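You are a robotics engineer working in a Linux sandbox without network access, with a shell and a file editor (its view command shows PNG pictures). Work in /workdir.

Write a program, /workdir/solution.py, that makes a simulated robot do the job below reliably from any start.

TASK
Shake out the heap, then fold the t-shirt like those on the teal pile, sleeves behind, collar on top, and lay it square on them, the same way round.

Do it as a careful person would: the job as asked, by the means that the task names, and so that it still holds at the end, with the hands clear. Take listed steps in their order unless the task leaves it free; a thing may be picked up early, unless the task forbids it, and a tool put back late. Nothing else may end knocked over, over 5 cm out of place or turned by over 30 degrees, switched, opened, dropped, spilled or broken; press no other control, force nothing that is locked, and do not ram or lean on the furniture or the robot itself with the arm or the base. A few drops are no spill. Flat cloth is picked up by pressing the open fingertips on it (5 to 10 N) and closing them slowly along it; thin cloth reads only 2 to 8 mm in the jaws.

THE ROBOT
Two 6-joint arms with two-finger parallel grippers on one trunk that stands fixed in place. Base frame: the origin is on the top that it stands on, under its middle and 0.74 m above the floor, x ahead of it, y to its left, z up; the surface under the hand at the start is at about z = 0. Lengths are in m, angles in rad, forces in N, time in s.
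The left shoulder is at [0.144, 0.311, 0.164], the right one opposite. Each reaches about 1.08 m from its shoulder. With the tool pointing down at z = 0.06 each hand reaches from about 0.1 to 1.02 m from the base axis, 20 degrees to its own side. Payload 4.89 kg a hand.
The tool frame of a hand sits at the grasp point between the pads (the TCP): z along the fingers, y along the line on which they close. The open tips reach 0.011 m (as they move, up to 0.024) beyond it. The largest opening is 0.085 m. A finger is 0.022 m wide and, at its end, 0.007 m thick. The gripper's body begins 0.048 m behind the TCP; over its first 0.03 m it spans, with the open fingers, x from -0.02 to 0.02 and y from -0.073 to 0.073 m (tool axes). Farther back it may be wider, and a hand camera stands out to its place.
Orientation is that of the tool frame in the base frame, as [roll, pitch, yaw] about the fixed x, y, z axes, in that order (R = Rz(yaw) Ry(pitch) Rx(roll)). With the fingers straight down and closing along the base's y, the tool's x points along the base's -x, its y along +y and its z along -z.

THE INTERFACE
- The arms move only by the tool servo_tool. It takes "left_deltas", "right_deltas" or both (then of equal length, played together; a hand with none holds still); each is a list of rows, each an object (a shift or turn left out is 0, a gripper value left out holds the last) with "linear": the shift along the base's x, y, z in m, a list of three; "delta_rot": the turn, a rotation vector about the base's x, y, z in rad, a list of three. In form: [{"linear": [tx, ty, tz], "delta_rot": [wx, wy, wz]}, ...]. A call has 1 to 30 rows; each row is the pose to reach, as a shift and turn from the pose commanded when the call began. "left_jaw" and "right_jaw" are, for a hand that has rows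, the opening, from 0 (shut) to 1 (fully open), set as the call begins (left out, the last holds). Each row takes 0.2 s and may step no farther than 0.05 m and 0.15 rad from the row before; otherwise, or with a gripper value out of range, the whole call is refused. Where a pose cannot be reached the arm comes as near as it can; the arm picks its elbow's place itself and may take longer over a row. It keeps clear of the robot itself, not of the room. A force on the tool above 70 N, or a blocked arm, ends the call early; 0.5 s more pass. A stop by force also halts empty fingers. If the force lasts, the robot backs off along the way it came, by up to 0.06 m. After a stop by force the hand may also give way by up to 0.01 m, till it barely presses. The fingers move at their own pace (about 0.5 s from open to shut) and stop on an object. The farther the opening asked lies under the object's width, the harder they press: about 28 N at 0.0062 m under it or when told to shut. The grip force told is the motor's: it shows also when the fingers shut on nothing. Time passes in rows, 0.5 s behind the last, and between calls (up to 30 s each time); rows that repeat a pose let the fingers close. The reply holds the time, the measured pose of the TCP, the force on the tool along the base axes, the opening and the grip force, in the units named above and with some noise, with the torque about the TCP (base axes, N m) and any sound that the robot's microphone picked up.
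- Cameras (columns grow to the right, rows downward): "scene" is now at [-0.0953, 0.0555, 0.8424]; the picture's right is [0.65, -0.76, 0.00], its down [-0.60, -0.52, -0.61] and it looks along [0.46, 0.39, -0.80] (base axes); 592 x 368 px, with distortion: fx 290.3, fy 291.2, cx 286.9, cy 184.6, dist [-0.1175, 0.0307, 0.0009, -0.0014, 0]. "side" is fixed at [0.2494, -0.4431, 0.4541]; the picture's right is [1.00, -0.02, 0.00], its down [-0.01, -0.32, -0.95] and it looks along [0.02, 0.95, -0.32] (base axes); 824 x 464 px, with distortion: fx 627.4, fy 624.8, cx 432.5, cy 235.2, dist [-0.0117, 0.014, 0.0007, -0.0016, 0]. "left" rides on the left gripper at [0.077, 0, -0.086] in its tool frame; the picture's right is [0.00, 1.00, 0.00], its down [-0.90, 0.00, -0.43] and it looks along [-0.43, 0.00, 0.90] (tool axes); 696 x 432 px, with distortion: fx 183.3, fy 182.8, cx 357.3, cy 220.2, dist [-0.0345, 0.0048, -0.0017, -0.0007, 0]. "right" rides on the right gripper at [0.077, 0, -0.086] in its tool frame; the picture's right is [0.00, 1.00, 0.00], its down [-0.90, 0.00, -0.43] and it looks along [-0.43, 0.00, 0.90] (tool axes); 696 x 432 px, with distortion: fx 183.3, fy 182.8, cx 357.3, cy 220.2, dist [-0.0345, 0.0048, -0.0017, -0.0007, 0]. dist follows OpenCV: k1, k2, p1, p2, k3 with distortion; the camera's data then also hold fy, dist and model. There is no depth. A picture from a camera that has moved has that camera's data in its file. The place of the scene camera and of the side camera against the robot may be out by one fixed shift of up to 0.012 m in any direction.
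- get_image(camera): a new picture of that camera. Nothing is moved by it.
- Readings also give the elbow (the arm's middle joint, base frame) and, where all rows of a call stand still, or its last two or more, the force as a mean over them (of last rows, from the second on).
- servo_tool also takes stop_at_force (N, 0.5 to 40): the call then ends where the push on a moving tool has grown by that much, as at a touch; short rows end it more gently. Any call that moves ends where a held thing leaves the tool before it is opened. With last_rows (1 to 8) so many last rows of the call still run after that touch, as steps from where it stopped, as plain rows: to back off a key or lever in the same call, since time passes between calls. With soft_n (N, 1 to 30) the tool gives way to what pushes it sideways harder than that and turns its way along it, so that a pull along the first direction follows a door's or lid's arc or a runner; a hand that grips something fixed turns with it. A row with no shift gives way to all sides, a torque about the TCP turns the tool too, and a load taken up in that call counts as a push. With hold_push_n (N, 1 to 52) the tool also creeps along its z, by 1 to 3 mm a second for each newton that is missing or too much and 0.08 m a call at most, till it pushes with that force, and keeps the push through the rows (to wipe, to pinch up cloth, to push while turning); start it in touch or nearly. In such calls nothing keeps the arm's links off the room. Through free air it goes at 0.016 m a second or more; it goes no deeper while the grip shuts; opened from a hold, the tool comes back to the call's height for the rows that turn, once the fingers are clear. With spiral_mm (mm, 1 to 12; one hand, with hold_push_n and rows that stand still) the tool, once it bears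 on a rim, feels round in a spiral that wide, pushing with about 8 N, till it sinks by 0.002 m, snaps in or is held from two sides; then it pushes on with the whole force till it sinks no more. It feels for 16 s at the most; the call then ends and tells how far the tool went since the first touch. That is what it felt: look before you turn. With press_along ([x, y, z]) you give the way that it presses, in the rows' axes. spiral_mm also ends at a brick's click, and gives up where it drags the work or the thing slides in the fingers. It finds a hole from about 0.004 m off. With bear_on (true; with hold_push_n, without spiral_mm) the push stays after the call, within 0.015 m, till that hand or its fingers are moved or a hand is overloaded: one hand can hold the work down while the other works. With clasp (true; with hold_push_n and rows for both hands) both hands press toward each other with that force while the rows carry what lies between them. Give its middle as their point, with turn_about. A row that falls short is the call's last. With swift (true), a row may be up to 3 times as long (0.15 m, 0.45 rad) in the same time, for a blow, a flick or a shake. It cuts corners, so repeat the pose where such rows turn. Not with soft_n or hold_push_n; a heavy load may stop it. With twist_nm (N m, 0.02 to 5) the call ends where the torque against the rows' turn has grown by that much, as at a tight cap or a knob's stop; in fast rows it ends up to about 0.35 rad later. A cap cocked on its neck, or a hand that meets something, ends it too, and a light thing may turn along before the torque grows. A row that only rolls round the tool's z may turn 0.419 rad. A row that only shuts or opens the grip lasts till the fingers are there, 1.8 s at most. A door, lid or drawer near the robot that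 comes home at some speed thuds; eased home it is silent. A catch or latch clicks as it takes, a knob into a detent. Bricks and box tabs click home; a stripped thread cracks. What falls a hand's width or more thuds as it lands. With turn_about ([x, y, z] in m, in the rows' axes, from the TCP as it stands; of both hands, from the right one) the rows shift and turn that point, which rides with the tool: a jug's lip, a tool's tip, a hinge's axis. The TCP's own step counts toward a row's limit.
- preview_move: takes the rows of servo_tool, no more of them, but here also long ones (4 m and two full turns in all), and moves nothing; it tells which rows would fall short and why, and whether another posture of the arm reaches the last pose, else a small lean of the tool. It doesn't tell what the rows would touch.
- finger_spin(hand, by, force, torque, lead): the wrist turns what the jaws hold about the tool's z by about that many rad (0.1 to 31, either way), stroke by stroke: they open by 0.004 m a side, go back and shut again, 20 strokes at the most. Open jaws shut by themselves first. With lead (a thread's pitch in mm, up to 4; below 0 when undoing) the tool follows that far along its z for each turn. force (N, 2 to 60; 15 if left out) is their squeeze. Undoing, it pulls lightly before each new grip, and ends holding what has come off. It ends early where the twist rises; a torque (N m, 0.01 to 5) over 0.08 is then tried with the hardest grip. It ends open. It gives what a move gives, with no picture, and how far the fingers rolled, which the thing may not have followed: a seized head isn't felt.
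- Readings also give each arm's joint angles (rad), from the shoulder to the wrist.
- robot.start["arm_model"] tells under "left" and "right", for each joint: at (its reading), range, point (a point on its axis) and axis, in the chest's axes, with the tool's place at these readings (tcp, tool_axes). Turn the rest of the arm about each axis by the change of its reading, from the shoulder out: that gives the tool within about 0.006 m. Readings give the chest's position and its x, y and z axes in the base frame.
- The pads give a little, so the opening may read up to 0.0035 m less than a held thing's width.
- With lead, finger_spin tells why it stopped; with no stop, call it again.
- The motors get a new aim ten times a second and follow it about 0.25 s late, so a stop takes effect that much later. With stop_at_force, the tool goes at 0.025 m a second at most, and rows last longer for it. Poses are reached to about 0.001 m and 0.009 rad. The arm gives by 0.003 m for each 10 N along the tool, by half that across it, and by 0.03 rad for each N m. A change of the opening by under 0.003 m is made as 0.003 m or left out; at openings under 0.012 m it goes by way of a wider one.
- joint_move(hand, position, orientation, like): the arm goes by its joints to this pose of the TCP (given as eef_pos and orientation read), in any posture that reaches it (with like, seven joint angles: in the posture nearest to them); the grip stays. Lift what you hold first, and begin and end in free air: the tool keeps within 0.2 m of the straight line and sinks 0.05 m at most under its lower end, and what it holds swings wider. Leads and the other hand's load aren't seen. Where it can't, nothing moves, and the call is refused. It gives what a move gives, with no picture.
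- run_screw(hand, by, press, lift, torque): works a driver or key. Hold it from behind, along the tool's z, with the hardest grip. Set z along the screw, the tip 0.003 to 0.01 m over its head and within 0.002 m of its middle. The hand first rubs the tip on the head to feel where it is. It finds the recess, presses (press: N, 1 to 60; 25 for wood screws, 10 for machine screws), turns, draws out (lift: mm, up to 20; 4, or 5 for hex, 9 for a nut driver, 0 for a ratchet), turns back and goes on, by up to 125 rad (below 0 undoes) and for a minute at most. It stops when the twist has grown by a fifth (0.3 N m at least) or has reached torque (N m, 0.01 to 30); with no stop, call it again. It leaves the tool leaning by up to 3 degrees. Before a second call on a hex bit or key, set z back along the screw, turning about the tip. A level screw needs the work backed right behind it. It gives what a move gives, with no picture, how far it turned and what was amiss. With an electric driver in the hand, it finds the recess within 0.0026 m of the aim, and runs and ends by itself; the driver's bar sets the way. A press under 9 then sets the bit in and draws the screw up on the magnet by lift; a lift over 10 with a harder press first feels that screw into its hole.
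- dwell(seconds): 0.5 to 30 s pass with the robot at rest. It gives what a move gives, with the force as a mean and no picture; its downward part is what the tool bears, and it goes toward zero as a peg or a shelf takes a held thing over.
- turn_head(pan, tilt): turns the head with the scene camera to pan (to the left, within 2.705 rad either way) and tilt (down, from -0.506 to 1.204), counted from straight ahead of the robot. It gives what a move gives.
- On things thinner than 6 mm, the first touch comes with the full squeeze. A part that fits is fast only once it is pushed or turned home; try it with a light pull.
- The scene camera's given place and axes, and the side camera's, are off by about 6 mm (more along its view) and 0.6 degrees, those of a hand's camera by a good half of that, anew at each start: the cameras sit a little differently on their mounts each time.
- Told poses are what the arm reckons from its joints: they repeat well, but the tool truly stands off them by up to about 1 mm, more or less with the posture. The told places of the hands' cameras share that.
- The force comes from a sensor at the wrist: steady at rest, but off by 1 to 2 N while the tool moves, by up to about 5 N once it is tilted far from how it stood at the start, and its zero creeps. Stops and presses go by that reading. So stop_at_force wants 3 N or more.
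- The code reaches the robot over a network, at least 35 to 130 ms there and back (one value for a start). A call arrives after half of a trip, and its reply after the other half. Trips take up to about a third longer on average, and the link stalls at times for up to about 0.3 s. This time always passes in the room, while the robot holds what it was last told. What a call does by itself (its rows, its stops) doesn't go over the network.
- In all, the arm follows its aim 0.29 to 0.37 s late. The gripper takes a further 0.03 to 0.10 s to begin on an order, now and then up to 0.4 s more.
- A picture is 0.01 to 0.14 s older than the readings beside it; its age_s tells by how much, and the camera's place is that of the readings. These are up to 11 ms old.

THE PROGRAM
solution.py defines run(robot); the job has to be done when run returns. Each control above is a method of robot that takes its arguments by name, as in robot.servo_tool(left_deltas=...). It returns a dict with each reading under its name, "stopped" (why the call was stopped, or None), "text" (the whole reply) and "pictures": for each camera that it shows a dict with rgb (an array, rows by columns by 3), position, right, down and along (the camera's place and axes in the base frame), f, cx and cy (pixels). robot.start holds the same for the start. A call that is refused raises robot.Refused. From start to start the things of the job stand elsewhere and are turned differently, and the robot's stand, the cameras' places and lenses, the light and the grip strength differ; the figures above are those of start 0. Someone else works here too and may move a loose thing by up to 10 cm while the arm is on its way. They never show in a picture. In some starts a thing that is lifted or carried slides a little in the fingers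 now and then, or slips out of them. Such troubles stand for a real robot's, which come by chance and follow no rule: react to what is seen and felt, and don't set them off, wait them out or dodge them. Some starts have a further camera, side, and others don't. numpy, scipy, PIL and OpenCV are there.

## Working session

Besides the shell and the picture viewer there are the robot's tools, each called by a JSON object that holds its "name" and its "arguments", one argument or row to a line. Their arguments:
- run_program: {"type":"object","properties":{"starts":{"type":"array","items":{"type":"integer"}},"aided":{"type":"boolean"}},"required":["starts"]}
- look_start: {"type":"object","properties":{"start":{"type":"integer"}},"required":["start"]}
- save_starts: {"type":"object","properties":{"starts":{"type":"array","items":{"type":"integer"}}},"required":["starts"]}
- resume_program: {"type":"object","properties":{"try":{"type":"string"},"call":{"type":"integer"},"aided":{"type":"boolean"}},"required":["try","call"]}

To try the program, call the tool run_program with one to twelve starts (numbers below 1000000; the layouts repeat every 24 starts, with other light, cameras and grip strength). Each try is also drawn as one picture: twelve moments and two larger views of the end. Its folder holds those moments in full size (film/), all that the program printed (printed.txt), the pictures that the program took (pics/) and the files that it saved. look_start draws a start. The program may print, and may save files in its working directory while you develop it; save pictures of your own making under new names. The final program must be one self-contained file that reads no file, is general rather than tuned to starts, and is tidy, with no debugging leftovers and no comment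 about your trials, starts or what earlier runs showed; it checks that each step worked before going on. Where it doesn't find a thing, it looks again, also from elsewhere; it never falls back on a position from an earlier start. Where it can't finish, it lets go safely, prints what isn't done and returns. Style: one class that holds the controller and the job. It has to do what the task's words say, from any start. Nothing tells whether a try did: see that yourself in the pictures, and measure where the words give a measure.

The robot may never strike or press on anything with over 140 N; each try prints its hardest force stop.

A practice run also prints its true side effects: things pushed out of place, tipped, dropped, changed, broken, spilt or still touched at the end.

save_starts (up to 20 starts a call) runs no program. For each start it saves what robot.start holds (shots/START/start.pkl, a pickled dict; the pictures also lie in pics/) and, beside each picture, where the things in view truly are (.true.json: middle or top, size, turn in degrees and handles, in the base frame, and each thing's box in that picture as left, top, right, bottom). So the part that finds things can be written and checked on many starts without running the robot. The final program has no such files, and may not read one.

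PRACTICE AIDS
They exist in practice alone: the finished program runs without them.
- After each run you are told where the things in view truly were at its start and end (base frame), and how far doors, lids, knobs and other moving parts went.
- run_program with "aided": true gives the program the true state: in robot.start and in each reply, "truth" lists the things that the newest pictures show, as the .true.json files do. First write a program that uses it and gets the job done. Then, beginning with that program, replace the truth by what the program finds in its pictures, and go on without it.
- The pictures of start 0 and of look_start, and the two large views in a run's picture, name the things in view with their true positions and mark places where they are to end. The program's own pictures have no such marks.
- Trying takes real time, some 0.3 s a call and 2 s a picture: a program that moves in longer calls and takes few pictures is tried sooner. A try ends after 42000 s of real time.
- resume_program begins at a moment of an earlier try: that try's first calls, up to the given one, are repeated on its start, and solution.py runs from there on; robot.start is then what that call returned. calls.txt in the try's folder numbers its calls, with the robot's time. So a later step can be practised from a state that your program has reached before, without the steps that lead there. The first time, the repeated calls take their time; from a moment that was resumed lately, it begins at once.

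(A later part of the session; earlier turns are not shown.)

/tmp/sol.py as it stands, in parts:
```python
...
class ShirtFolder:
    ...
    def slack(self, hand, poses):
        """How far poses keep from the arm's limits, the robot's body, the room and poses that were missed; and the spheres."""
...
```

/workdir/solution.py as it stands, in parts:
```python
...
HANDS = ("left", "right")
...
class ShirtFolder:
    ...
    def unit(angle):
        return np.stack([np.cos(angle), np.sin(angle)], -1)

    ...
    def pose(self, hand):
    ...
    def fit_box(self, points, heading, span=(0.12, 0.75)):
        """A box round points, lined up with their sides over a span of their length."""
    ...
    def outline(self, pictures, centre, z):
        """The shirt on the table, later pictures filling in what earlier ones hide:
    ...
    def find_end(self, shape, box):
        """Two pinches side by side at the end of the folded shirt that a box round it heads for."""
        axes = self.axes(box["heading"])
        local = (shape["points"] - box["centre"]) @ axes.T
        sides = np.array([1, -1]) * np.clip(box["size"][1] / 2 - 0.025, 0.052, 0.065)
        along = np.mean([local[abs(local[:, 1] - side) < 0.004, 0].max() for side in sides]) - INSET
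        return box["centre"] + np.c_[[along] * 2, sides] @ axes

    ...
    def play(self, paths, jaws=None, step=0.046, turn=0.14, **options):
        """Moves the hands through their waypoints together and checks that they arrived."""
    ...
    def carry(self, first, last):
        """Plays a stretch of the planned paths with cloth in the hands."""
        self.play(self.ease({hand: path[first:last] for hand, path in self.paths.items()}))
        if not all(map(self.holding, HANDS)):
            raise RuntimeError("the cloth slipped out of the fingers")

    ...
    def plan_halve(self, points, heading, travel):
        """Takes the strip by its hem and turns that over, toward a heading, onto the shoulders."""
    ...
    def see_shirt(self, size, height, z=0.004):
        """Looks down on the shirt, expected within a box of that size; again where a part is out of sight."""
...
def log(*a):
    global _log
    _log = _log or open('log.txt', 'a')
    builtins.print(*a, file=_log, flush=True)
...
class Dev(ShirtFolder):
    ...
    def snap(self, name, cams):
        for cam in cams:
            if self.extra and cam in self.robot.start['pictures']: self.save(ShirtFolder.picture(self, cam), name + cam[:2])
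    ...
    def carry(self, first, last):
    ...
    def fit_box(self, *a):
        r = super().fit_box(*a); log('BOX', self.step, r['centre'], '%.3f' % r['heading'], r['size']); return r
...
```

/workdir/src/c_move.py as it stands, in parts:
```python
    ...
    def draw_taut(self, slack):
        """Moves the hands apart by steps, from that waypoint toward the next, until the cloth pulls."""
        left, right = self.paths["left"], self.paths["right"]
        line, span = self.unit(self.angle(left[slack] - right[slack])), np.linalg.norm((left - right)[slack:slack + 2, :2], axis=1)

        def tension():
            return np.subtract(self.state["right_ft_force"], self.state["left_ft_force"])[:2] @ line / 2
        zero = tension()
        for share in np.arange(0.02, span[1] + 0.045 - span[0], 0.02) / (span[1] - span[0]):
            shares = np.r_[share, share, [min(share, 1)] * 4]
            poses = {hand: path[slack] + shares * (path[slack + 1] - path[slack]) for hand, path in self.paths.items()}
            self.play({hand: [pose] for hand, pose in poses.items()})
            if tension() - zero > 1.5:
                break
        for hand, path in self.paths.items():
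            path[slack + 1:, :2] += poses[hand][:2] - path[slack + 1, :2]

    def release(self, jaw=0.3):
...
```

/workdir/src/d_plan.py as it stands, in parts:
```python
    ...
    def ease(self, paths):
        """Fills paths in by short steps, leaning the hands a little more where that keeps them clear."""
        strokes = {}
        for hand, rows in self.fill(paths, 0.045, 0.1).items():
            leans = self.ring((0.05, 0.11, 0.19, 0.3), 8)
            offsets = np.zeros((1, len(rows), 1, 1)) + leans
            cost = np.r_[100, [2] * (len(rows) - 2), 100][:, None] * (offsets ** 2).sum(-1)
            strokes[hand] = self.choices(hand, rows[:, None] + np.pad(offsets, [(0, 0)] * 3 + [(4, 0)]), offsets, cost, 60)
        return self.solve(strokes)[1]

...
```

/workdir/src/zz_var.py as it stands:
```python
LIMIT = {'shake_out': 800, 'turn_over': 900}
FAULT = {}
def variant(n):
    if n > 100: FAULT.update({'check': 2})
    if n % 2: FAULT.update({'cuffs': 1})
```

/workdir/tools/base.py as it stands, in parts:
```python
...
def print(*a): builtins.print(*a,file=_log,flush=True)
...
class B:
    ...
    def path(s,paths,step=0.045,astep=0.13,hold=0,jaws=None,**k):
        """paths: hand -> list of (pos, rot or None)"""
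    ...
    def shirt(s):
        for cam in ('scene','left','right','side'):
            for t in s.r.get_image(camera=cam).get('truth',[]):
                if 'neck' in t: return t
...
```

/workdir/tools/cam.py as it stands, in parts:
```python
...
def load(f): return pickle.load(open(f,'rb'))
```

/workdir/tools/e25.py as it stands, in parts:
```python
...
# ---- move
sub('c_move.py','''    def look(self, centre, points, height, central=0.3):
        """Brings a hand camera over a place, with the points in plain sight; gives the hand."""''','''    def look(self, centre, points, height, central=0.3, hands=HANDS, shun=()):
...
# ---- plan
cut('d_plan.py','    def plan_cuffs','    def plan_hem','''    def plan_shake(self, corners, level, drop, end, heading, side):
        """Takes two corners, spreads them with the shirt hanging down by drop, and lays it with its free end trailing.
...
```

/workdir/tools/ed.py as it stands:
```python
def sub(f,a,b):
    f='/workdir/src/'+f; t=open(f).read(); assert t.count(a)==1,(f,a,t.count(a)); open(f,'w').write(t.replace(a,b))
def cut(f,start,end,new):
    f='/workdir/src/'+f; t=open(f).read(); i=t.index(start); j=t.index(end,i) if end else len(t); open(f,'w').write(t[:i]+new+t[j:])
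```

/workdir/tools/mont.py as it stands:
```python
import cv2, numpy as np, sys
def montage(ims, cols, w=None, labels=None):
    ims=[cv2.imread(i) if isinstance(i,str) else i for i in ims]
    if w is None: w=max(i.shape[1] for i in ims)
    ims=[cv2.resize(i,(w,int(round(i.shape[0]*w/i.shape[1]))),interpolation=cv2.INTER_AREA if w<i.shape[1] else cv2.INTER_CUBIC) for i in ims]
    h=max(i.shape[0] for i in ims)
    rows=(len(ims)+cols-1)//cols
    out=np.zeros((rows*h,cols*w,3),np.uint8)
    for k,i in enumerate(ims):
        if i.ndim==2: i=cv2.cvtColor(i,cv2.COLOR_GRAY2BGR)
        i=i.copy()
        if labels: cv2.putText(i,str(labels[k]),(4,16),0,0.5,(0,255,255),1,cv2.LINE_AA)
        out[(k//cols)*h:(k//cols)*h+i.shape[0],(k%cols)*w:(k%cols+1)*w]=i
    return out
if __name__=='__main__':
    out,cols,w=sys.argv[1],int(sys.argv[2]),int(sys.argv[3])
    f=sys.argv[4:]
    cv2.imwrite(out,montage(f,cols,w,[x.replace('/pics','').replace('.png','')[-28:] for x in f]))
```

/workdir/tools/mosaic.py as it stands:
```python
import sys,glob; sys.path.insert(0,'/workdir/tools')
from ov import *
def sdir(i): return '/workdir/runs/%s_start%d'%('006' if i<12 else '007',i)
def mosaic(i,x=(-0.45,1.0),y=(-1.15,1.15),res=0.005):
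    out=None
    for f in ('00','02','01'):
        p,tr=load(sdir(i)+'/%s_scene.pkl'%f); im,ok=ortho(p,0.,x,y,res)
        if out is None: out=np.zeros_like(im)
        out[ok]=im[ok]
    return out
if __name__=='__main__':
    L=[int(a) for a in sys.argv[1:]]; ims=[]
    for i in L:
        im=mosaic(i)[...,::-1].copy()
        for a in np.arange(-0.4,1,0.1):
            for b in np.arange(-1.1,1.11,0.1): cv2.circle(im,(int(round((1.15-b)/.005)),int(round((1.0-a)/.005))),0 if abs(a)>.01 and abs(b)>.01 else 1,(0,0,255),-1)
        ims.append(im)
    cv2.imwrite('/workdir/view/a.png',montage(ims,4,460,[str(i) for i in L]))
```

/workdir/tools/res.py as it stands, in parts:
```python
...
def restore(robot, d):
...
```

```bash
cd /workdir && for d in runs/04[1-8]_start*; do n=${d##*start}; if [ $((n % 24)) -eq 21 ] && [ -f $d/log.txt ]; then echo == $d; grep -A2 -E "^PLAN halve" $d/log.txt; grep -E "^(BOX|SIZE stack|CHECK)" $d/log.txt | cut -c1-120; fi; done; awk '/STEP halve/,/DONE halve/' runs/048_start1293/log.txt | grep -v TRUTH | head -24 | cut -c1-260
```

```text
== runs/042_start1173
PLAN halve cost 4.0 apart 0.016
PLAN   left slack 0.000 [ 0.121 -0.023  0.005 -1.915  0.154  0.609] [ 0.436 -0.135  0.03  -1.915  0.414  0.272] spin 0 leans 0.63 0.50
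PLAN   right slack 0.019 [ 0.084 -0.126 -0.001  1.227 -0.014  0.138] [ 0.399 -0.239  0.03   1.227  0.414 -0.348] spin 0 leans 0.14 0.54
BOX survey [0.355 0.176] 3.057 [0.218 0.176]
BOX survey [0.353 0.181] 3.057 [0.218 0.177]
BOX halve [ 0.288 -0.141] 2.798 [0.439 0.16 ]
BOX stack [ 0.368 -0.17 ] 2.790 [0.215 0.165]
SIZE stack [0.215 0.169]
CHECK 303.4 over 0.009 along [0.012 0.012 0.018 0.008 0.016] left [0.009 0.001 0.003 0.01  0.011] scores [0.879 0.918 0.
CHECK 313.7 over 0.009 along [0.007 0.008 0.014 0.004 0.011] left [ 0.007 -0.001  0.002  0.009  0.008] scores [0.852 0.8
CHECK 324.6 over 0.010 along [0.012 0.015 0.017 0.011 0.015] left [ 0.001 -0.002 -0.001  0.002  0.001] scores [0.932 0.9
CHECK 326.6 over 0.010 along [0.012 0.015 0.017 0.011 0.015] left [ 0.001 -0.003 -0.001  0.002  0.001] scores [0.93  0.9
== runs/043_start1197
PLAN halve cost 3.7 apart 0.004
PLAN   left slack 0.011 [ 0.163 -0.02   0.003 -1.935  0.122  0.489] [ 0.487 -0.143  0.03  -1.935  0.411  0.263] spin 0 leans 0.50 0.49
PLAN   right slack 0.016 [ 0.123 -0.126 -0.001  1.207 -0.012  0.138] [ 0.446 -0.25   0.03   1.207  0.553 -0.298] spin 0 leans 0.14 0.63
BOX survey [0.351 0.18 ] 3.062 [0.215 0.173]
BOX survey [0.355 0.181] 3.061 [0.219 0.178]
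BOX halve [ 0.329 -0.144] 2.778 [0.449 0.164]
BOX stack [ 0.414 -0.177] 2.760 [0.215 0.171]
SIZE stack [0.215 0.177]
CHECK 235.5 over 0.010 along [ 0.002  0.002  0.006 -0.002  0.002] left [ 0.004 -0.     0.001  0.003  0.004] scores [0.92
CHECK 245.5 over 0.012 along [-0.002 -0.002  0.002 -0.006 -0.001] left [ 0.002 -0.002  0.001  0.003  0.003] scores [0.92
CHECK 247.3 over 0.012 along [-0.002 -0.002  0.002 -0.006 -0.001] left [ 0.003 -0.001  0.002  0.003  0.004] scores [0.92
== runs/044_start1197
== runs/047_start1269
BOX survey [0.35  0.185] 3.057 [0.217 0.176]
BOX survey [0.354 0.181] 3.052 [0.221 0.178]
== runs/048_start1293
PLAN halve cost 3.9 apart 0.010
PLAN   left slack 0.010 [ 0.164 -0.02   0.003 -1.895  0.102  0.493] [ 0.502 -0.133  0.03  -1.895  0.417  0.06 ] spin 0 leans 0.50 0.42
PLAN   right slack 0.005 [ 0.127 -0.131 -0.001  1.246 -0.017  0.138] [ 0.465 -0.244  0.03   1.246  0.417 -0.34 ] spin 0 leans 0.14 0.54
--
PLAN halve cost 6.7 apart 0.005
PLAN   left slack 0.013 [ 0.163 -0.023  0.003 -1.879  0.094  0.495] [ 0.498 -0.13   0.03  -1.879  0.419  0.067] spin 0 leans 0.50 0.42
PLAN   right slack 0.018 [ 0.127 -0.137  0.001  0.763  0.195  0.158] [ 0.462 -0.243  0.03   0.763  0.435 -0.308] spin 0 leans 0.25 0.53
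BOX survey [0.355 0.177] 3.059 [0.219 0.178]
BOX survey [0.355 0.18 ] 3.055 [0.218 0.177]
BOX halve [ 0.337 -0.14 ] 2.817 [0.45  0.167]
BOX stack [ 0.429 -0.169] 2.802 [0.232 0.174]
SIZE stack [0.232 0.176]
CHECK 299.6 over 0.031 along [ 0.002  0.001  0.006 -0.001  0.003] left [-0.004 -0.01  -0.007 -0.004 -0.002] scores [0.90
CHECK 310.1 over 0.035 along [-0.001 -0.002  0.003 -0.004 -0.   ] left [-0.003 -0.01  -0.005 -0.003 -0.001] scores [0.92
CHECK 321.2 over 0.023 along [0.004 0.005 0.004 0.003 0.003] left [-0.015 -0.018 -0.011 -0.016 -0.014] scores [0.901 0.8
CHECK 326.5 over 0.023 along [0.003 0.004 0.004 0.003 0.003] left [-0.015 -0.018 -0.011 -0.017 -0.014] scores [0.899 0.8
BOX halve [ 0.337 -0.141] 2.834 [0.446 0.169]
BOX stack [0.348 0.189] 3.095 [0.22  0.178]
BOX stack [ 0.432 -0.168] 2.789 [0.237 0.173]
SIZE stack [0.237 0.176]
CHECK 892.3 over 0.023 along [-0.003 -0.005  0.    -0.006 -0.002] left [-0.01  -0.015 -0.011 -0.01  -0.008] scores [0.88
CHECK 902.8 over 0.027 along [-0.008 -0.01  -0.005 -0.011 -0.007] left [-0.008 -0.012 -0.009 -0.007 -0.006] scores [0.89
CHECK 913.7 over 0.023 along [-0.007 -0.007 -0.005 -0.009 -0.006] left [-0.014 -0.016 -0.012 -0.016 -0.012] scores [0.86
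CHECK 915.4 over 0.023 along [-0.007 -0.008 -0.005 -0.009 -0.007] left [-0.015 -0.017 -0.012 -0.016 -0.012] scores [0.86
CHECK 919.0 over 0.023 along [-0.007 -0.007 -0.005 -0.009 -0.006] left [-0.015 -0.017 -0.012 -0.016 -0.012] scores [0.86
CHECK 922.8 over 0.023 along [-0.007 -0.007 -0.005 -0.008 -0.006] left [-0.015 -0.017 -0.012 -0.016 -0.012] scores [0.86
STEP halve 244.7 ()
    servo_tool 6 t 246.8 real 2 L [ 0.2   -0.     0.17  -0.375 -0.001 -0.009] [1.0, -1.0, -0.5] 0.0251 R [ 0.415 -0.109  0.33   0.501  0.002  0.002] [0.1, -0.5, -0.2] 0.0848 
BOX halve [ 0.337 -0.14 ] 2.817 [0.45  0.167]
SIZE halve [0.45  0.176]
PLAN halve cost 3.9 apart 0.010
PLAN   left slack 0.010 [ 0.164 -0.02   0.003 -1.895  0.102  0.493] [ 0.502 -0.133  0.03  -1.895  0.417  0.06 ] spin 0 leans 0.50 0.42
PLAN   right slack 0.005 [ 0.127 -0.131 -0.001  1.246 -0.017  0.138] [ 0.465 -0.244  0.03   1.246  0.417 -0.34 ] spin 0 leans 0.14 0.54
    servo_tool 9 t 249.8 real 2 L [ 0.165 -0.018  0.133 -1.897  0.141  0.606] [0.3, -0.2, 1.5] 0.0599 R [ 0.128 -0.13   0.131  1.243 -0.068  0.284] [-0.9, 0.1, 0.1] 0.0599 
    servo_tool 4 t 251.4 real 9 L [ 0.164 -0.02   0.003 -1.894  0.108  0.498] [1.3, -0.4, 1.4] 0.0599 R [ 0.127 -0.131  0.     1.244 -0.021  0.144] [-0.3, -0.8, -0.1] 0.0599 
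    servo_tool 1 t 252.9 real 31 L [ 0.165 -0.02   0.005 -1.895  0.101  0.5  ] [2.2, -0.2, 5.4] 0.0429 R [ 0.127 -0.131  0.001  1.244 -0.025  0.142] [-0.8, -2.0, 6.7] 0.0408 
    servo_tool 1 t 254.2 real 32 L [ 0.165 -0.021  0.007 -1.897  0.096  0.502] [2.2, -1.2, 8.6] 0.0275 R [ 0.128 -0.131  0.003  1.244 -0.03   0.139] [1.3, -0.4, 6.0] 0.0275 
    servo_tool 1 t 255.5 real 29 L [ 0.165 -0.02   0.008 -1.894  0.098  0.497] [2.6, -0.4, 6.8] 0.0135 R [ 0.128 -0.13   0.004  1.244 -0.03   0.138] [1.7, -0.2, 8.3] 0.014 
    servo_tool 1 t 257.1 real 36 L [ 0.164 -0.02   0.008 -1.898  0.1    0.499] [1.3, -0.8, 7.5] 0.0041 R [ 0.128 -0.13   0.004  1.244 -0.025  0.138] [0.4, -0.2, 8.8] 0.0057 
PINCH halve [0.0041, 0.0057]
    servo_tool 21 t 262.1 real 86 L [ 0.501 -0.133  0.028 -1.892  0.42   0.062] [0.5, -2.8, -1.2] 0.0035 R [ 0.464 -0.245  0.027  1.25   0.419 -0.333] [0.2, 1.0, 1.1] 0.0051 
    servo_tool 5 t 264.1 real 30 L [ 0.518 -0.13   0.149 -1.89   0.418  0.054] [1.0, -1.3, -1.0] 0.0257 R [ 0.48  -0.258  0.147  1.252  0.422 -0.337] [1.0, 0.2, 1.2] 0.0251 
DONE halve 264.1 
STEP halve 834.7 ()
    servo_tool 6 t 836.8 real 2 L [ 0.2   -0.     0.17  -0.369 -0.003 -0.003] [0.6, -1.1, -0.9] 0.0251 R [ 0.412 -0.113  0.329  0.499 -0.005  0.005] [0.5, 0.2, -1.0] 0.0848 
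BOX halve [ 0.337 -0.141] 2.834 [0.446 0.169]
SIZE halve [0.446 0.178]
PLAN halve cost 6.7 apart 0.005
PLAN   left slack 0.013 [ 0.163 -0.023  0.003 -1.879  0.094  0.495] [ 0.498 -0.13   0.03  -1.879  0.419  0.067] spin 0 leans 0.50 0.42
PLAN   right slack 0.018 [ 0.127 -0.137  0.001  0.763  0.195  0.158] [ 0.462 -0.243  0.03   0.763  0.435 -0.308] spin 0 leans 0.25 0.53
```

```bash
cd /workdir && cat > tools/e1.py <<'EOF'
from ed import *
sub('d_plan.py', """            cost = np.r_[100, [2] * (len(rows) - 2), 100][:, None] * (offsets ** 2).sum(-1)
""", """            cost = 2 * (offsets ** 2).sum(-1)
            cost[:, [0, -1]] *= 50
""")
sub('c_move.py', """            path[slack + 1:, :2] += poses[hand][:2] - path[slack + 1, :2]
""", """            taut = path[slack + 1:] + (poses[hand] - path[slack + 1]) * [1, 1, 0, 0, 0, 0]
            within = (self.slack(hand, taut)[0] > 0.005) | (share <= 1)
            path[slack + 1:][within] = taut[within]
""")
sub('c_move.py', '''"""Moves the hands apart by steps, from that waypoint toward the next, until the cloth pulls."""''',
 '''"""Moves the hands apart by steps, from that waypoint toward the next, until the cloth pulls.

        They stay that far apart wherever the arms have room for it."""''')
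EOF
tools/py tools/e1.py; printf "LIMIT = {'shake_out': 800, 'turn_over': 900}\nFAULT = {}\ndef variant(n): pass\n" > src/zz_var.py; grep -n -E "^ *[0-9]+" runs/048_start1293/calls.txt | awk 'NR>=1' | grep -E "2[4-6][0-9]\.[0-9]" | cut -c1-120 | head -20; head -3 runs/048_start1293/calls.txt; C=5 tools/py tools/hz.py 048_1293,043_1197,042_1173,048_1295
```

```text
114:114 242.8 s servo_tool
115:115 244.7 s servo_tool
116:116 246.8 s servo_tool
117:117 246.8 s get_image
118:118 249.8 s servo_tool
119:119 249.9 s get_image
120:120 251.4 s servo_tool
121:121 252.9 s servo_tool
122:122 254.2 s servo_tool
123:123 255.5 s servo_tool
124:124 257.1 s servo_tool
125:125 262.1 s servo_tool
126:126 264.1 s servo_tool
127:127 267.0 s servo_tool
128:128 267.1 s get_image
129:129 269.4 s servo_tool
130:130 269.4 s get_image
1 1.9 s servo_tool
2 3.1 s turn_head
3 3.1 s get_image
```

View /workdir/view/a.png

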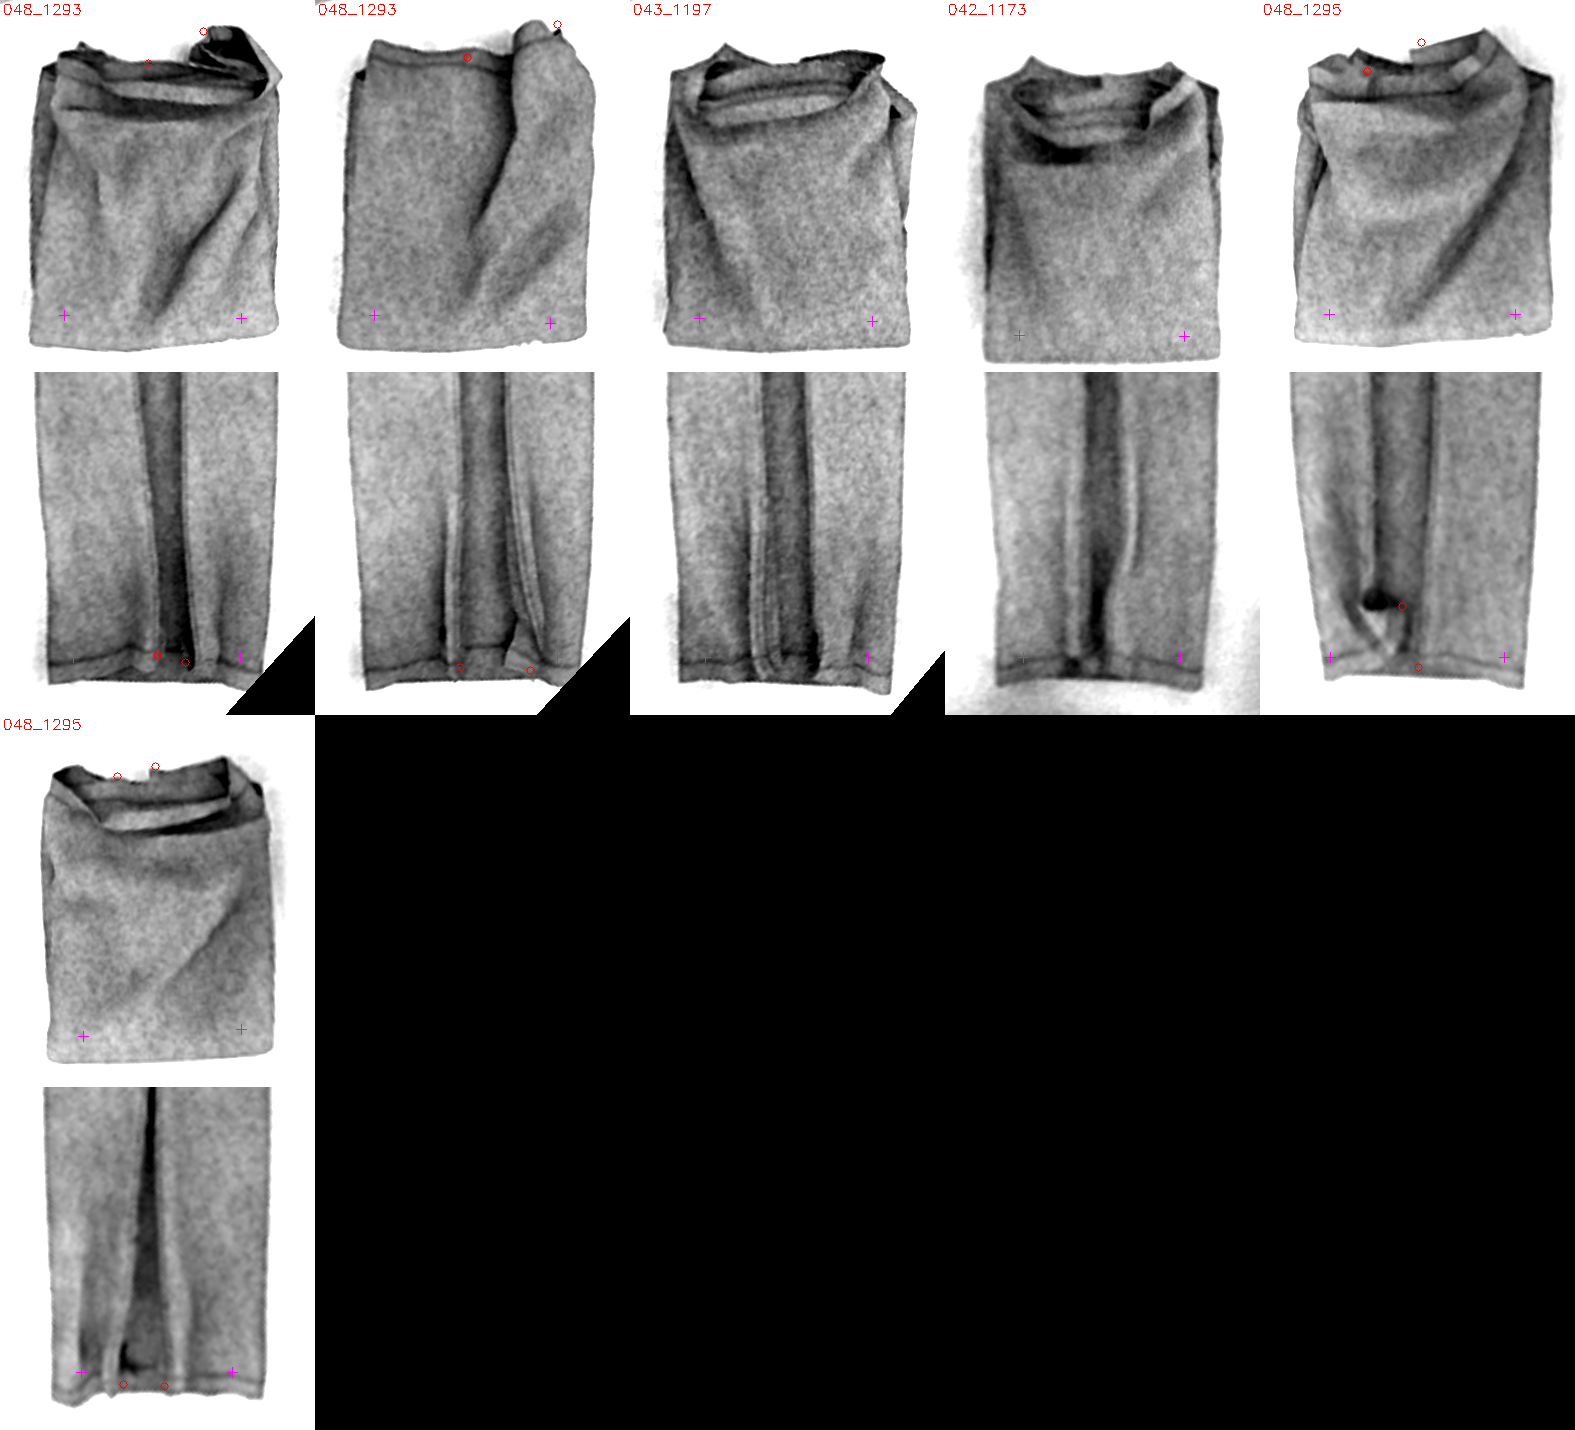

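```bash
cd /workdir && cat tools/res.py; cat tools/mk.sh; ls runs/048_start1293 | tr '\n' ' ' | cut -c1-2500; awk '/DONE halve/{exit} /real/{for(i=1;i<=NF;i++) if($i=="real") s+=$(i+1)} END{print s}' runs/048_start1293/log.txt
```

```text
import glob, re
def restore(robot, d):
    LIMIT.clear(); spy = Spy(robot)
    spy.start = dict(robot.dwell(seconds=0.5), pictures={h: robot.get_image(camera=h)['pictures'][h] for h in HANDS})
    s = Dev(spy); s.extra = False; d = '/workdir/runs/' + d; ld = lambda f: pickle.load(open(f, 'rb'))[0]
    st = [f for f in sorted(glob.glob(d + '/state_*.st')) if int(f[-6:-3]) <= s.state['t']]
    if st: s.__dict__.update(pickle.load(open(st[-1], 'rb'))); return s
    s.table = s.find_table([ld(f) for f in sorted(glob.glob(d + '/0[0-2]_survey_scene.pkl'))])
    line = [l for l in open(d + '/log.txt') if l.startswith('MOUNTS')][-1]
    s.mounts = {h: np.array(eval(x)) / 1000 for h, x in zip(HANDS, re.findall(r'array\((\[[^\]]+\])\)', line))}
    first = ld(d + '/05_survey_look.pkl'); hand = min(HANDS, key=lambda h: abs(spy.start['pictures'][h]['f'] - first['f']) + 0.0001 * (h != FIRST))
    s.pile = dict(ld(sorted(glob.glob(d + '/*_look.pkl'))[-1])['pile'], picture=s.remount(first, s.mounts[hand]))
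    return s
FIRST = 'right'
export OMP_NUM_THREADS=1 OPENBLAS_NUM_THREADS=1; cd /workdir
a=(); b=(); i=0; for s in "$@"; do if ((i++%2)); then a+=($s); else b+=($s); fi; done
tools/py tools/mock.py ${a[@]} & tools/py tools/mock.py ${b[@]}; wait
for s in "$@"; do echo == $s $(grep -E "PLACE" /tmp/mock_start$s/log.txt | sed 's/np.float64//;s/array//')  $(grep -E "PLAN [a-z]" /tmp/mock_start$s/log.txt | awk '{print $4}');  grep -E "NEG|FAIL" /tmp/mock_start$s/log.txt | cut -c1-200; done
00_survey_scene.pkl 01_survey_scene.pkl 02_survey_scene.pkl 03_survey_look.pkl 04_survey_look.pkl 05_survey_look.pkl 06_survey_look.pkl 07_survey_look.pkl 08_survey_look.pkl 09_survey_look.pkl 100_check_endsc.pkl 101_check_look.pkl 102_check_endsi.pkl 103_check_endsc.pkl 104_check_look.pkl 105_check_endsi.pkl 106_check_endsc.pkl 107_check_look.pkl 108_check_endsi.pkl 109_check_endsc.pkl 10_survey_look.pkl 11_spread_out_look.pkl 12_shake_out_scene.pkl 13_spread_out_look.pkl 14_turn_over_scene.pkl 15_spread_out_look.pkl 16_shake_out_scene.pkl 17_spread_out_look.pkl 18_spread_out_look.pkl 19_turn_over_scene.pkl 20_spread_out_look.pkl 21_fold_side_scene.pkl 22_fold_side_scene.pkl 23_fold_side_look.pkl 24_fold_side_look.pkl 25_fold_side_scene.pkl 26_fold_side_scene.pkl 27_halve_look.pkl 28_halve_scene.pkl 29_stack_look.pkl 30_stack_look.pkl 31_stack_scene.pkl 32_stack_hangsi.pkl 33_stack_hangsc.pkl 34_stack_downsi.pkl 35_stack_downsc.pkl 36_stack_downle.pkl 37_stack_downri.pkl 38_check_look.pkl 39_check_endsi.pkl 40_check_endsc.pkl 41_check_look.pkl 42_check_endsi.pkl 43_check_endsc.pkl 44_check_look.pkl 45_check_endsi.pkl 46_check_endsc.pkl 47_check_look.pkl 48_check_endsi.pkl 49_check_endsc.pkl 50_shake_out_scene.pkl 51_spread_out_look.pkl 52_shake_out_scene.pkl 53_spread_out_look.pkl 54_spread_out_look.pkl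 55_spread_out_look.pkl 56_shake_out_scene.pkl 57_spread_out_look.pkl 58_spread_out_look.pkl 59_spread_out_look.pkl 60_shake_out_scene.pkl 61_spread_out_look.pkl 62_spread_out_look.pkl 63_spread_out_look.pkl 64_shake_out_scene.pkl 65_spread_out_look.pkl 66_spread_out_look.pkl 67_shake_out_scene.pkl 68_spread_out_look.pkl 69_spread_out_look.pkl 70_turn_over_scene.pkl 71_spread_out_look.pkl 72_shake_out_scene.pkl 73_spread_out_look.pkl 74_turn_over_scene.pkl 75_spread_out_look.pkl 76_fold_side_scene.pkl 77_fold_side_scene.pkl 78_fold_side_look.pkl 79_fold_side_scene.pkl 80_fold_side_scene.pkl 81_halve_look.pkl 82_halve_scene.pkl 83_stack_look.pkl 84_stack_look.pkl 85_stack_scene.pkl 86_stack_hangsi.pkl 87_stack_hangsc.pkl 88_stack_downsi.pkl 89_stack_downsc.pkl 90_stack_downle.pkl 91_stack_downri.pkl 92_check_look.pkl 93_check_endsi.pkl 94_check_endsc.pkl 95_check_look.pkl 96_check_endsi.pkl 97_check_endsc.pkl 98_check_look.pkl 99_check_endsi.pkl calls.txt film film.png log.txt pics printed.txt solution.py state_000.st state_024.st state_055.st state_097.st state_126.st state_166.st state_220.st state_244.st state_264.st state_298.st state_321.st state_323.st
2236
```

```bash
cd /workdir && cat > tools/r_halve.py <<'EOF'
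def prep(robot, d, f):
    s = restore(robot, d); s.extra = True; s.step = 'halve'
    p = pickle.load(open('/workdir/runs/' + d + '/' + f, 'rb'))[0]
    shape = s.outline([p], s.shirt[0], 0.008)
    strip, (length, width) = s.fit_box(shape["points"], s.shirt[1], (0.15, 0.9)), s.pile["size"]
    points, ahead = s.find_end(shape, strip), s.unit(strip["heading"])
    fold = strip["centre"] + (length + 0.031 - strip["size"][0] / 2) * ahead
    s.paths = s.plan_halve(points, strip["heading"] + np.pi, 2 * (points[0] - fold) @ ahead)[1]
    s.shirt = fold - length / 2 * ahead, strip["heading"]
    for h in HANDS: log('PATH', h, s.pose(h), '\n', s.paths[h])
    return s
def fin(s):
    s.step = 'stack'; shape = s.see_shirt((0.3, 0.26), 0.38, 0.012); packet = s.fit_box(shape["points"], s.shirt[1], (0.25, 0.88)); print(packet)
EOF
cat > tools/r1.py <<'EOF'
def run(robot):
  try:
    s = prep(robot, '048_start1293', '27_halve_look.pkl'); C = ('side', 'scene', 'left', 'right')
    s.carry(2, -2); s.snap('a', C); P = s.paths
    s.play({h: [s.pose(h)] * 2 for h in HANDS}, dict.fromkeys(HANDS, 0.3)); s.snap('b', C)
    s.play({h: [P[h][-2]] for h in HANDS}); s.snap('c', C)
    s.play({h: [P[h][-1]] for h in HANDS}); s.snap('d', C)
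    fin(s)
  except Exception: print(traceback.format_exc())
EOF
cat src/*.py tools/res.py tools/r_halve.py tools/r1.py > solution.py; tools/py -c "import ast;ast.parse(open('solution.py').read())"
```

```text
(no output)
```

{"name": "resume_program", "arguments": {
  "try": "048_start1293",
  "call": 124
}}

```text
start 1293: the program ran to its end; ended at 270 s after 17 calls; force stops 0; side effects: none; picture: runs/049_start1293/film.png
truly, at the start (base frame, m): snowflake t-shirt middle [0.163, -0.175, 0.032], its own corners (two of the hem, then the upper outer ends) [[0.239, -0.198, 0.001], [0.168, -0.18, 0.001], [0.152, -0.065, 0.001], [0.187, -0.266, 0.001]], the middle of its top edge [0.092, -0.124, 0.005], 21% lying open; folded teal t-shirt middle [0.353, 0.182, 0.031], turned 84.0 degrees; folded teal t-shirt middle [0.346, 0.186, 0.01], turned 83.0 degrees
truly, at the end (base frame, m): snowflake t-shirt middle [0.415, -0.165, 0.014], its own corners (two of the hem, then the upper outer ends) [[0.521, -0.235, 0.021], [0.514, -0.192, 0.005], [0.414, -0.199, 0.021], [0.44, -0.129, 0.016]], the middle of its top edge [0.516, -0.193, 0.002], 25% lying open
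{'centre': array([ 0.427, -0.167]), 'heading': np.float64(2.8121349850241977), 'size': array([0.229, 0.173])}
```

View /workdir/view/a.png

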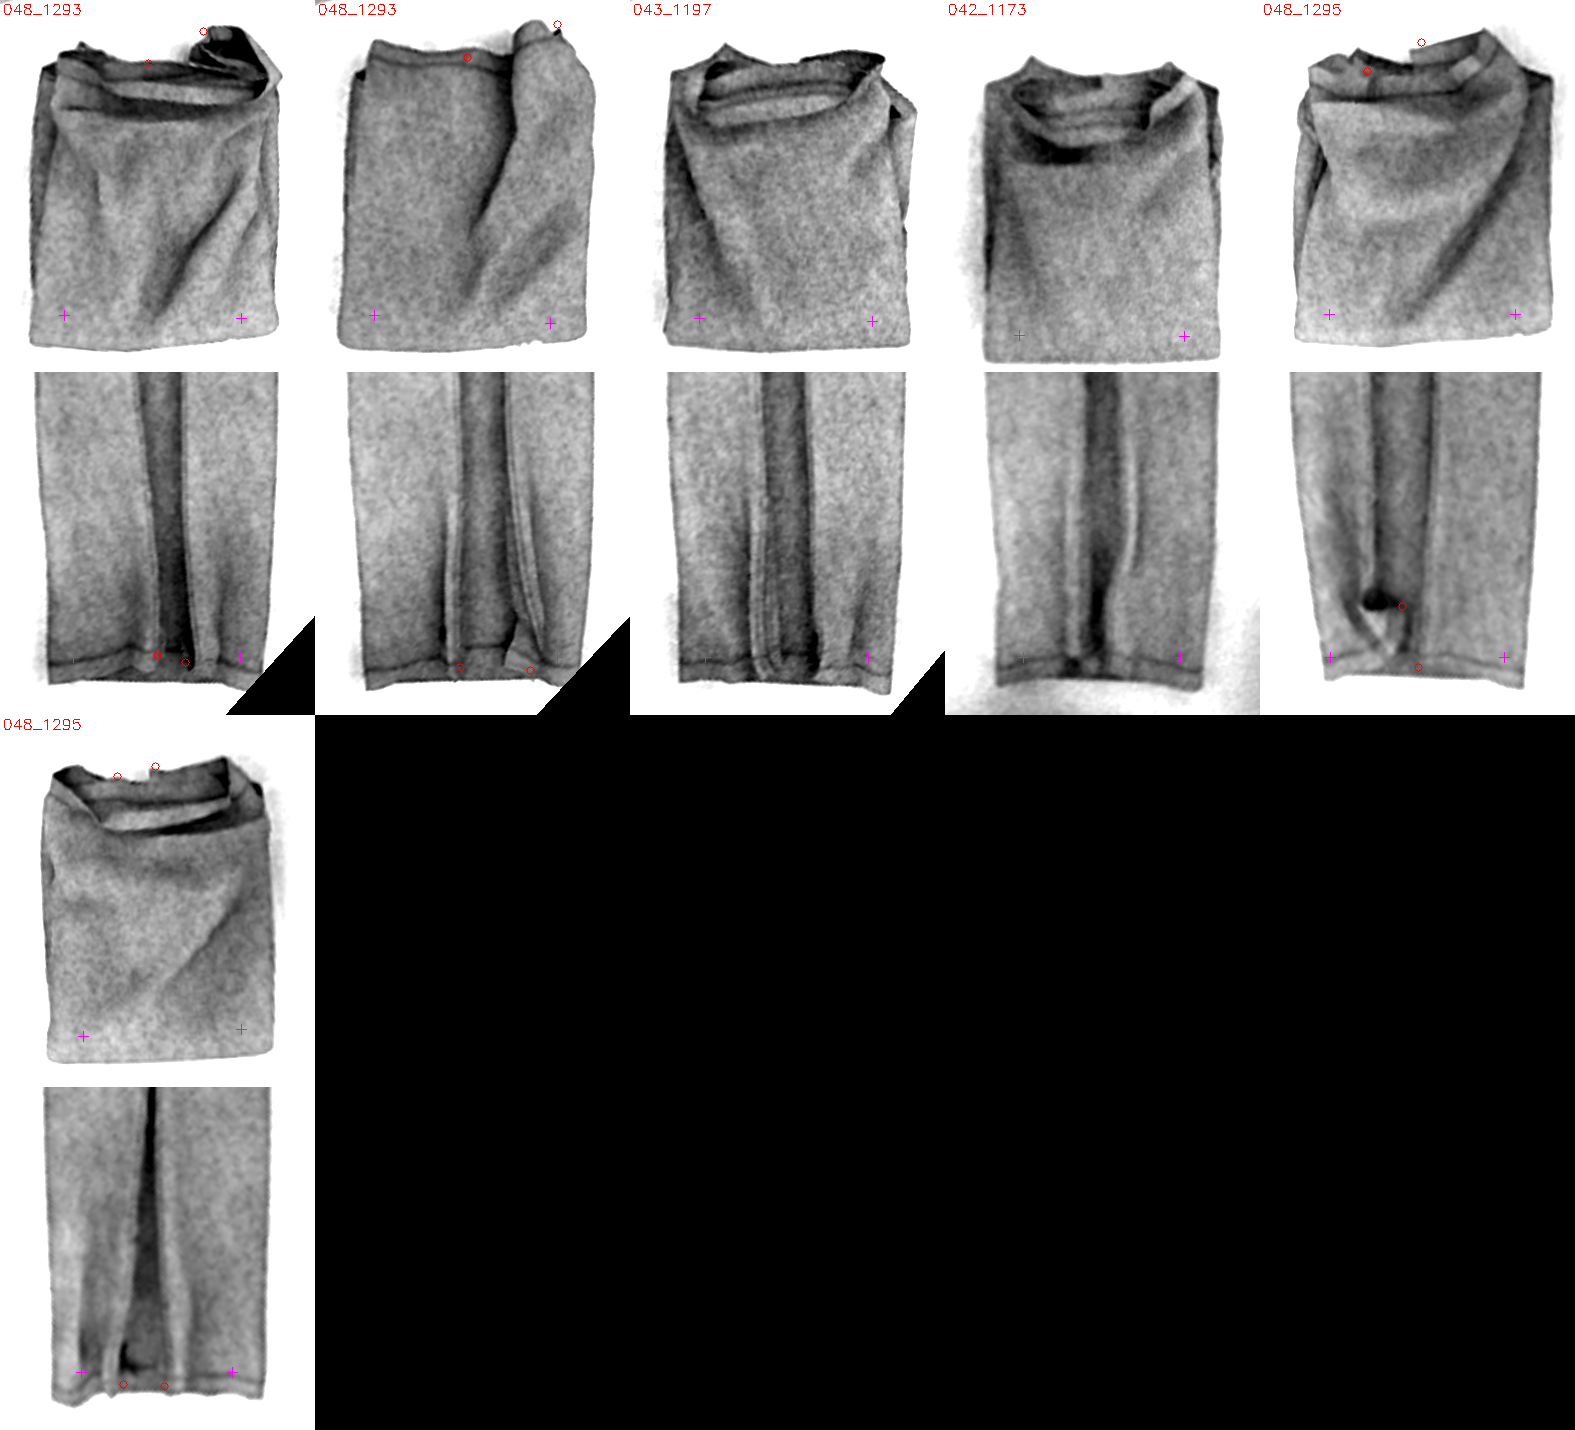

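```bash
cd /workdir && tools/py tools/mont.py 049_start1293 le,ri
```

```text
(no output)
```

View /workdir/view/a.png

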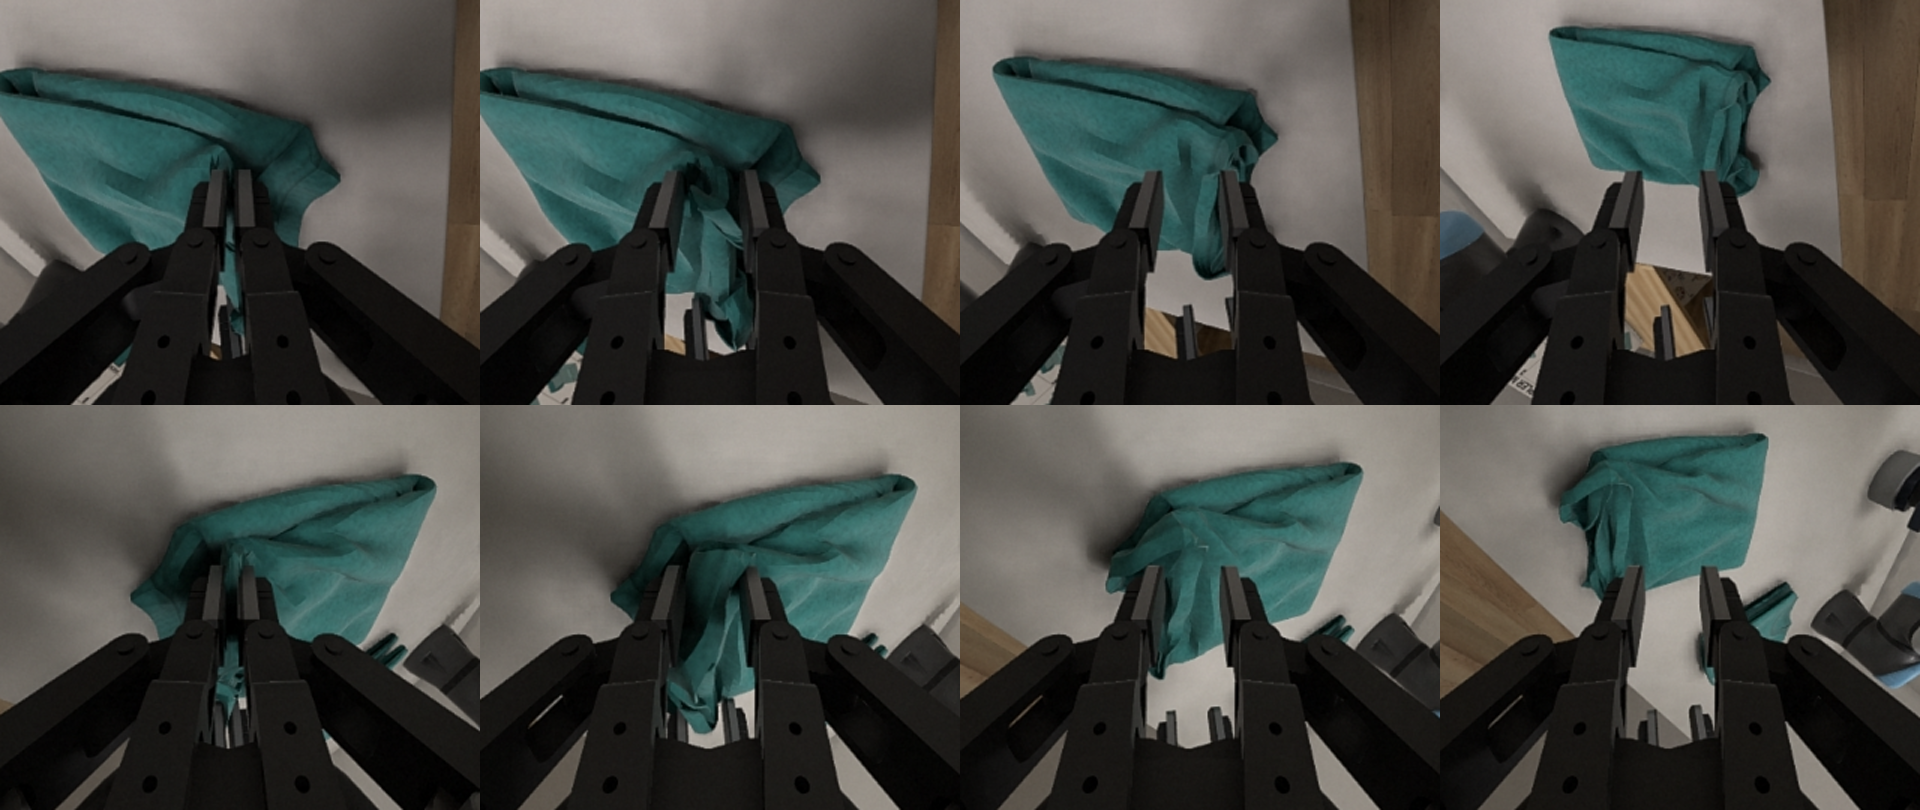

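```bash
cd /workdir && cat tools/off.py; cat tools/fin.py
```

```text
import sys,glob,pickle,time; sys.path.insert(0,'/workdir/tools')
import numpy as np, cv2
from mosaic import sdir, load, mosaic, montage
np.set_printoptions(precision=3,suppress=True,linewidth=200)
NS={}; exec(compile(''.join(open(f).read() for f in sorted(glob.glob('/workdir/src/[a-y]_*.py'))),'sol','exec'),NS); SF=NS['ShirtFolder']
from scipy.spatial.transform import Rotation
def setpose(s,h,pose):
    pose=np.array(pose,float); P,R=s.frame(pose); q,_=s.arm(h,pose)
    s.state[h+'_eef_pos']=P.tolist(); s.state[h+'_orientation']=Rotation.from_matrix(R).as_euler('xyz').tolist()
    s.state[h+'_joint angles']=[float(q['q1']),0,0,0,0,0,float(q['q6'])]
class Fake:
    def __init__(s): s.start={}; s.next=None
    def get_image(s,camera): return {'pictures':{camera:s.next}}
def parked():
    s=SF(Fake()); setpose(s,'left',[.42,.45,.396,0,0,0]); setpose(s,'right',[.42,-.45,.396,0,0,0]); return s
def pic(s,f,cam): s.robot.next=load(f)[0]; return s.picture(cam)
def survey(s,i): return [pic(s,sdir(i)+'/%s.pkl'%f,f[3:]) for f in ('00_scene','01_scene','02_scene','03_left','04_right')]
"""fin.py run [starts]: last check picture in the pile's frame, collar up, with the pile's outline and 1.5 cm beyond"""
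from off import *
import os
from scipy import ndimage
s=parked(); ims=[];lab=[]; W=int(os.environ.get('W',400)); R=0.17
ds=sorted(glob.glob('/workdir/runs/'+sys.argv[1]+'*'),key=lambda d:int(d.split('start')[1]))
if len(sys.argv)>2: ds=[d for d in ds if d.split('start')[1] in sys.argv[2].split(',')]
for d in ds:
    num=lambda f:int(os.path.basename(f).split('_')[0]); fs=sorted(glob.glob(d+'/*_check_look.pkl'),key=num)
    if os.environ.get('FIRST'): fs=[f for k,f in enumerate(fs) if num(f)<=num(fs[0])+3*k]
    if os.environ.get('LATER'): fs=[f for f in fs if num(f)>num(fs[0])+20]
    for f in (fs if os.environ.get('ALL') else fs[-1:]):
        p=load(f)[0]; P=p['pile']; ax=s.axes(P['heading']); t=np.linspace(R,-R,W)
        loc=np.stack(np.meshgrid(t,t,indexing='ij'),-1); pts=np.concatenate([P['centre']+loc@ax,np.full((W,W,1),P["top"]+0.018)],-1)
        u,v,ins=s.project(p,pts); col=cv2.remap(p['rgb'].astype('f4'),u.astype('f4'),v.astype('f4'),cv2.INTER_CUBIC)
        m=s.teal(col,ins); lb,n=ndimage.label(m); m=ndimage.binary_fill_holes(lb==np.bincount(lb[lb>0]).argmax()); q=loc[m]
        im=np.ascontiguousarray(np.clip(col*110/np.median(col[m][:,1]),0,255).astype('u1')[...,::-1])
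        px=lambda a,b:(int((R-b)*W/2/R),int((R-a)*W/2/R))
        h=np.array([0.226,0.184])/2
        for e,c in ((0,(0,255,255)),(0.015,(0,0,255))): cv2.rectangle(im,px(*(h+e)),px(*-(h+e)),c,1)
        cv2.line(im,px(R,0),px(R-0.04,0),(0,0,255))
        over=1000*np.r_[q[:,0].max()-h[0],-q[:,0].min()-h[0],q[:,1].max()-h[1],-q[:,1].min()-h[1]]
        txt='top %.0f bot %.0f L %.0f R %.0f'%tuple(over); print(d.split('start')[1],txt,'cam h %.2f off %.2f'%(p['position'][2],np.linalg.norm(p['position'][:2]-P['centre'])))
        cv2.putText(im,txt,(4,W-6),0,0.5,(0,0,200)); ims.append(im); lab.append(d.split('start')[1])
cv2.imwrite('/workdir/view/a.png',montage(ims,int(os.environ.get('C',4)),W,lab))
```

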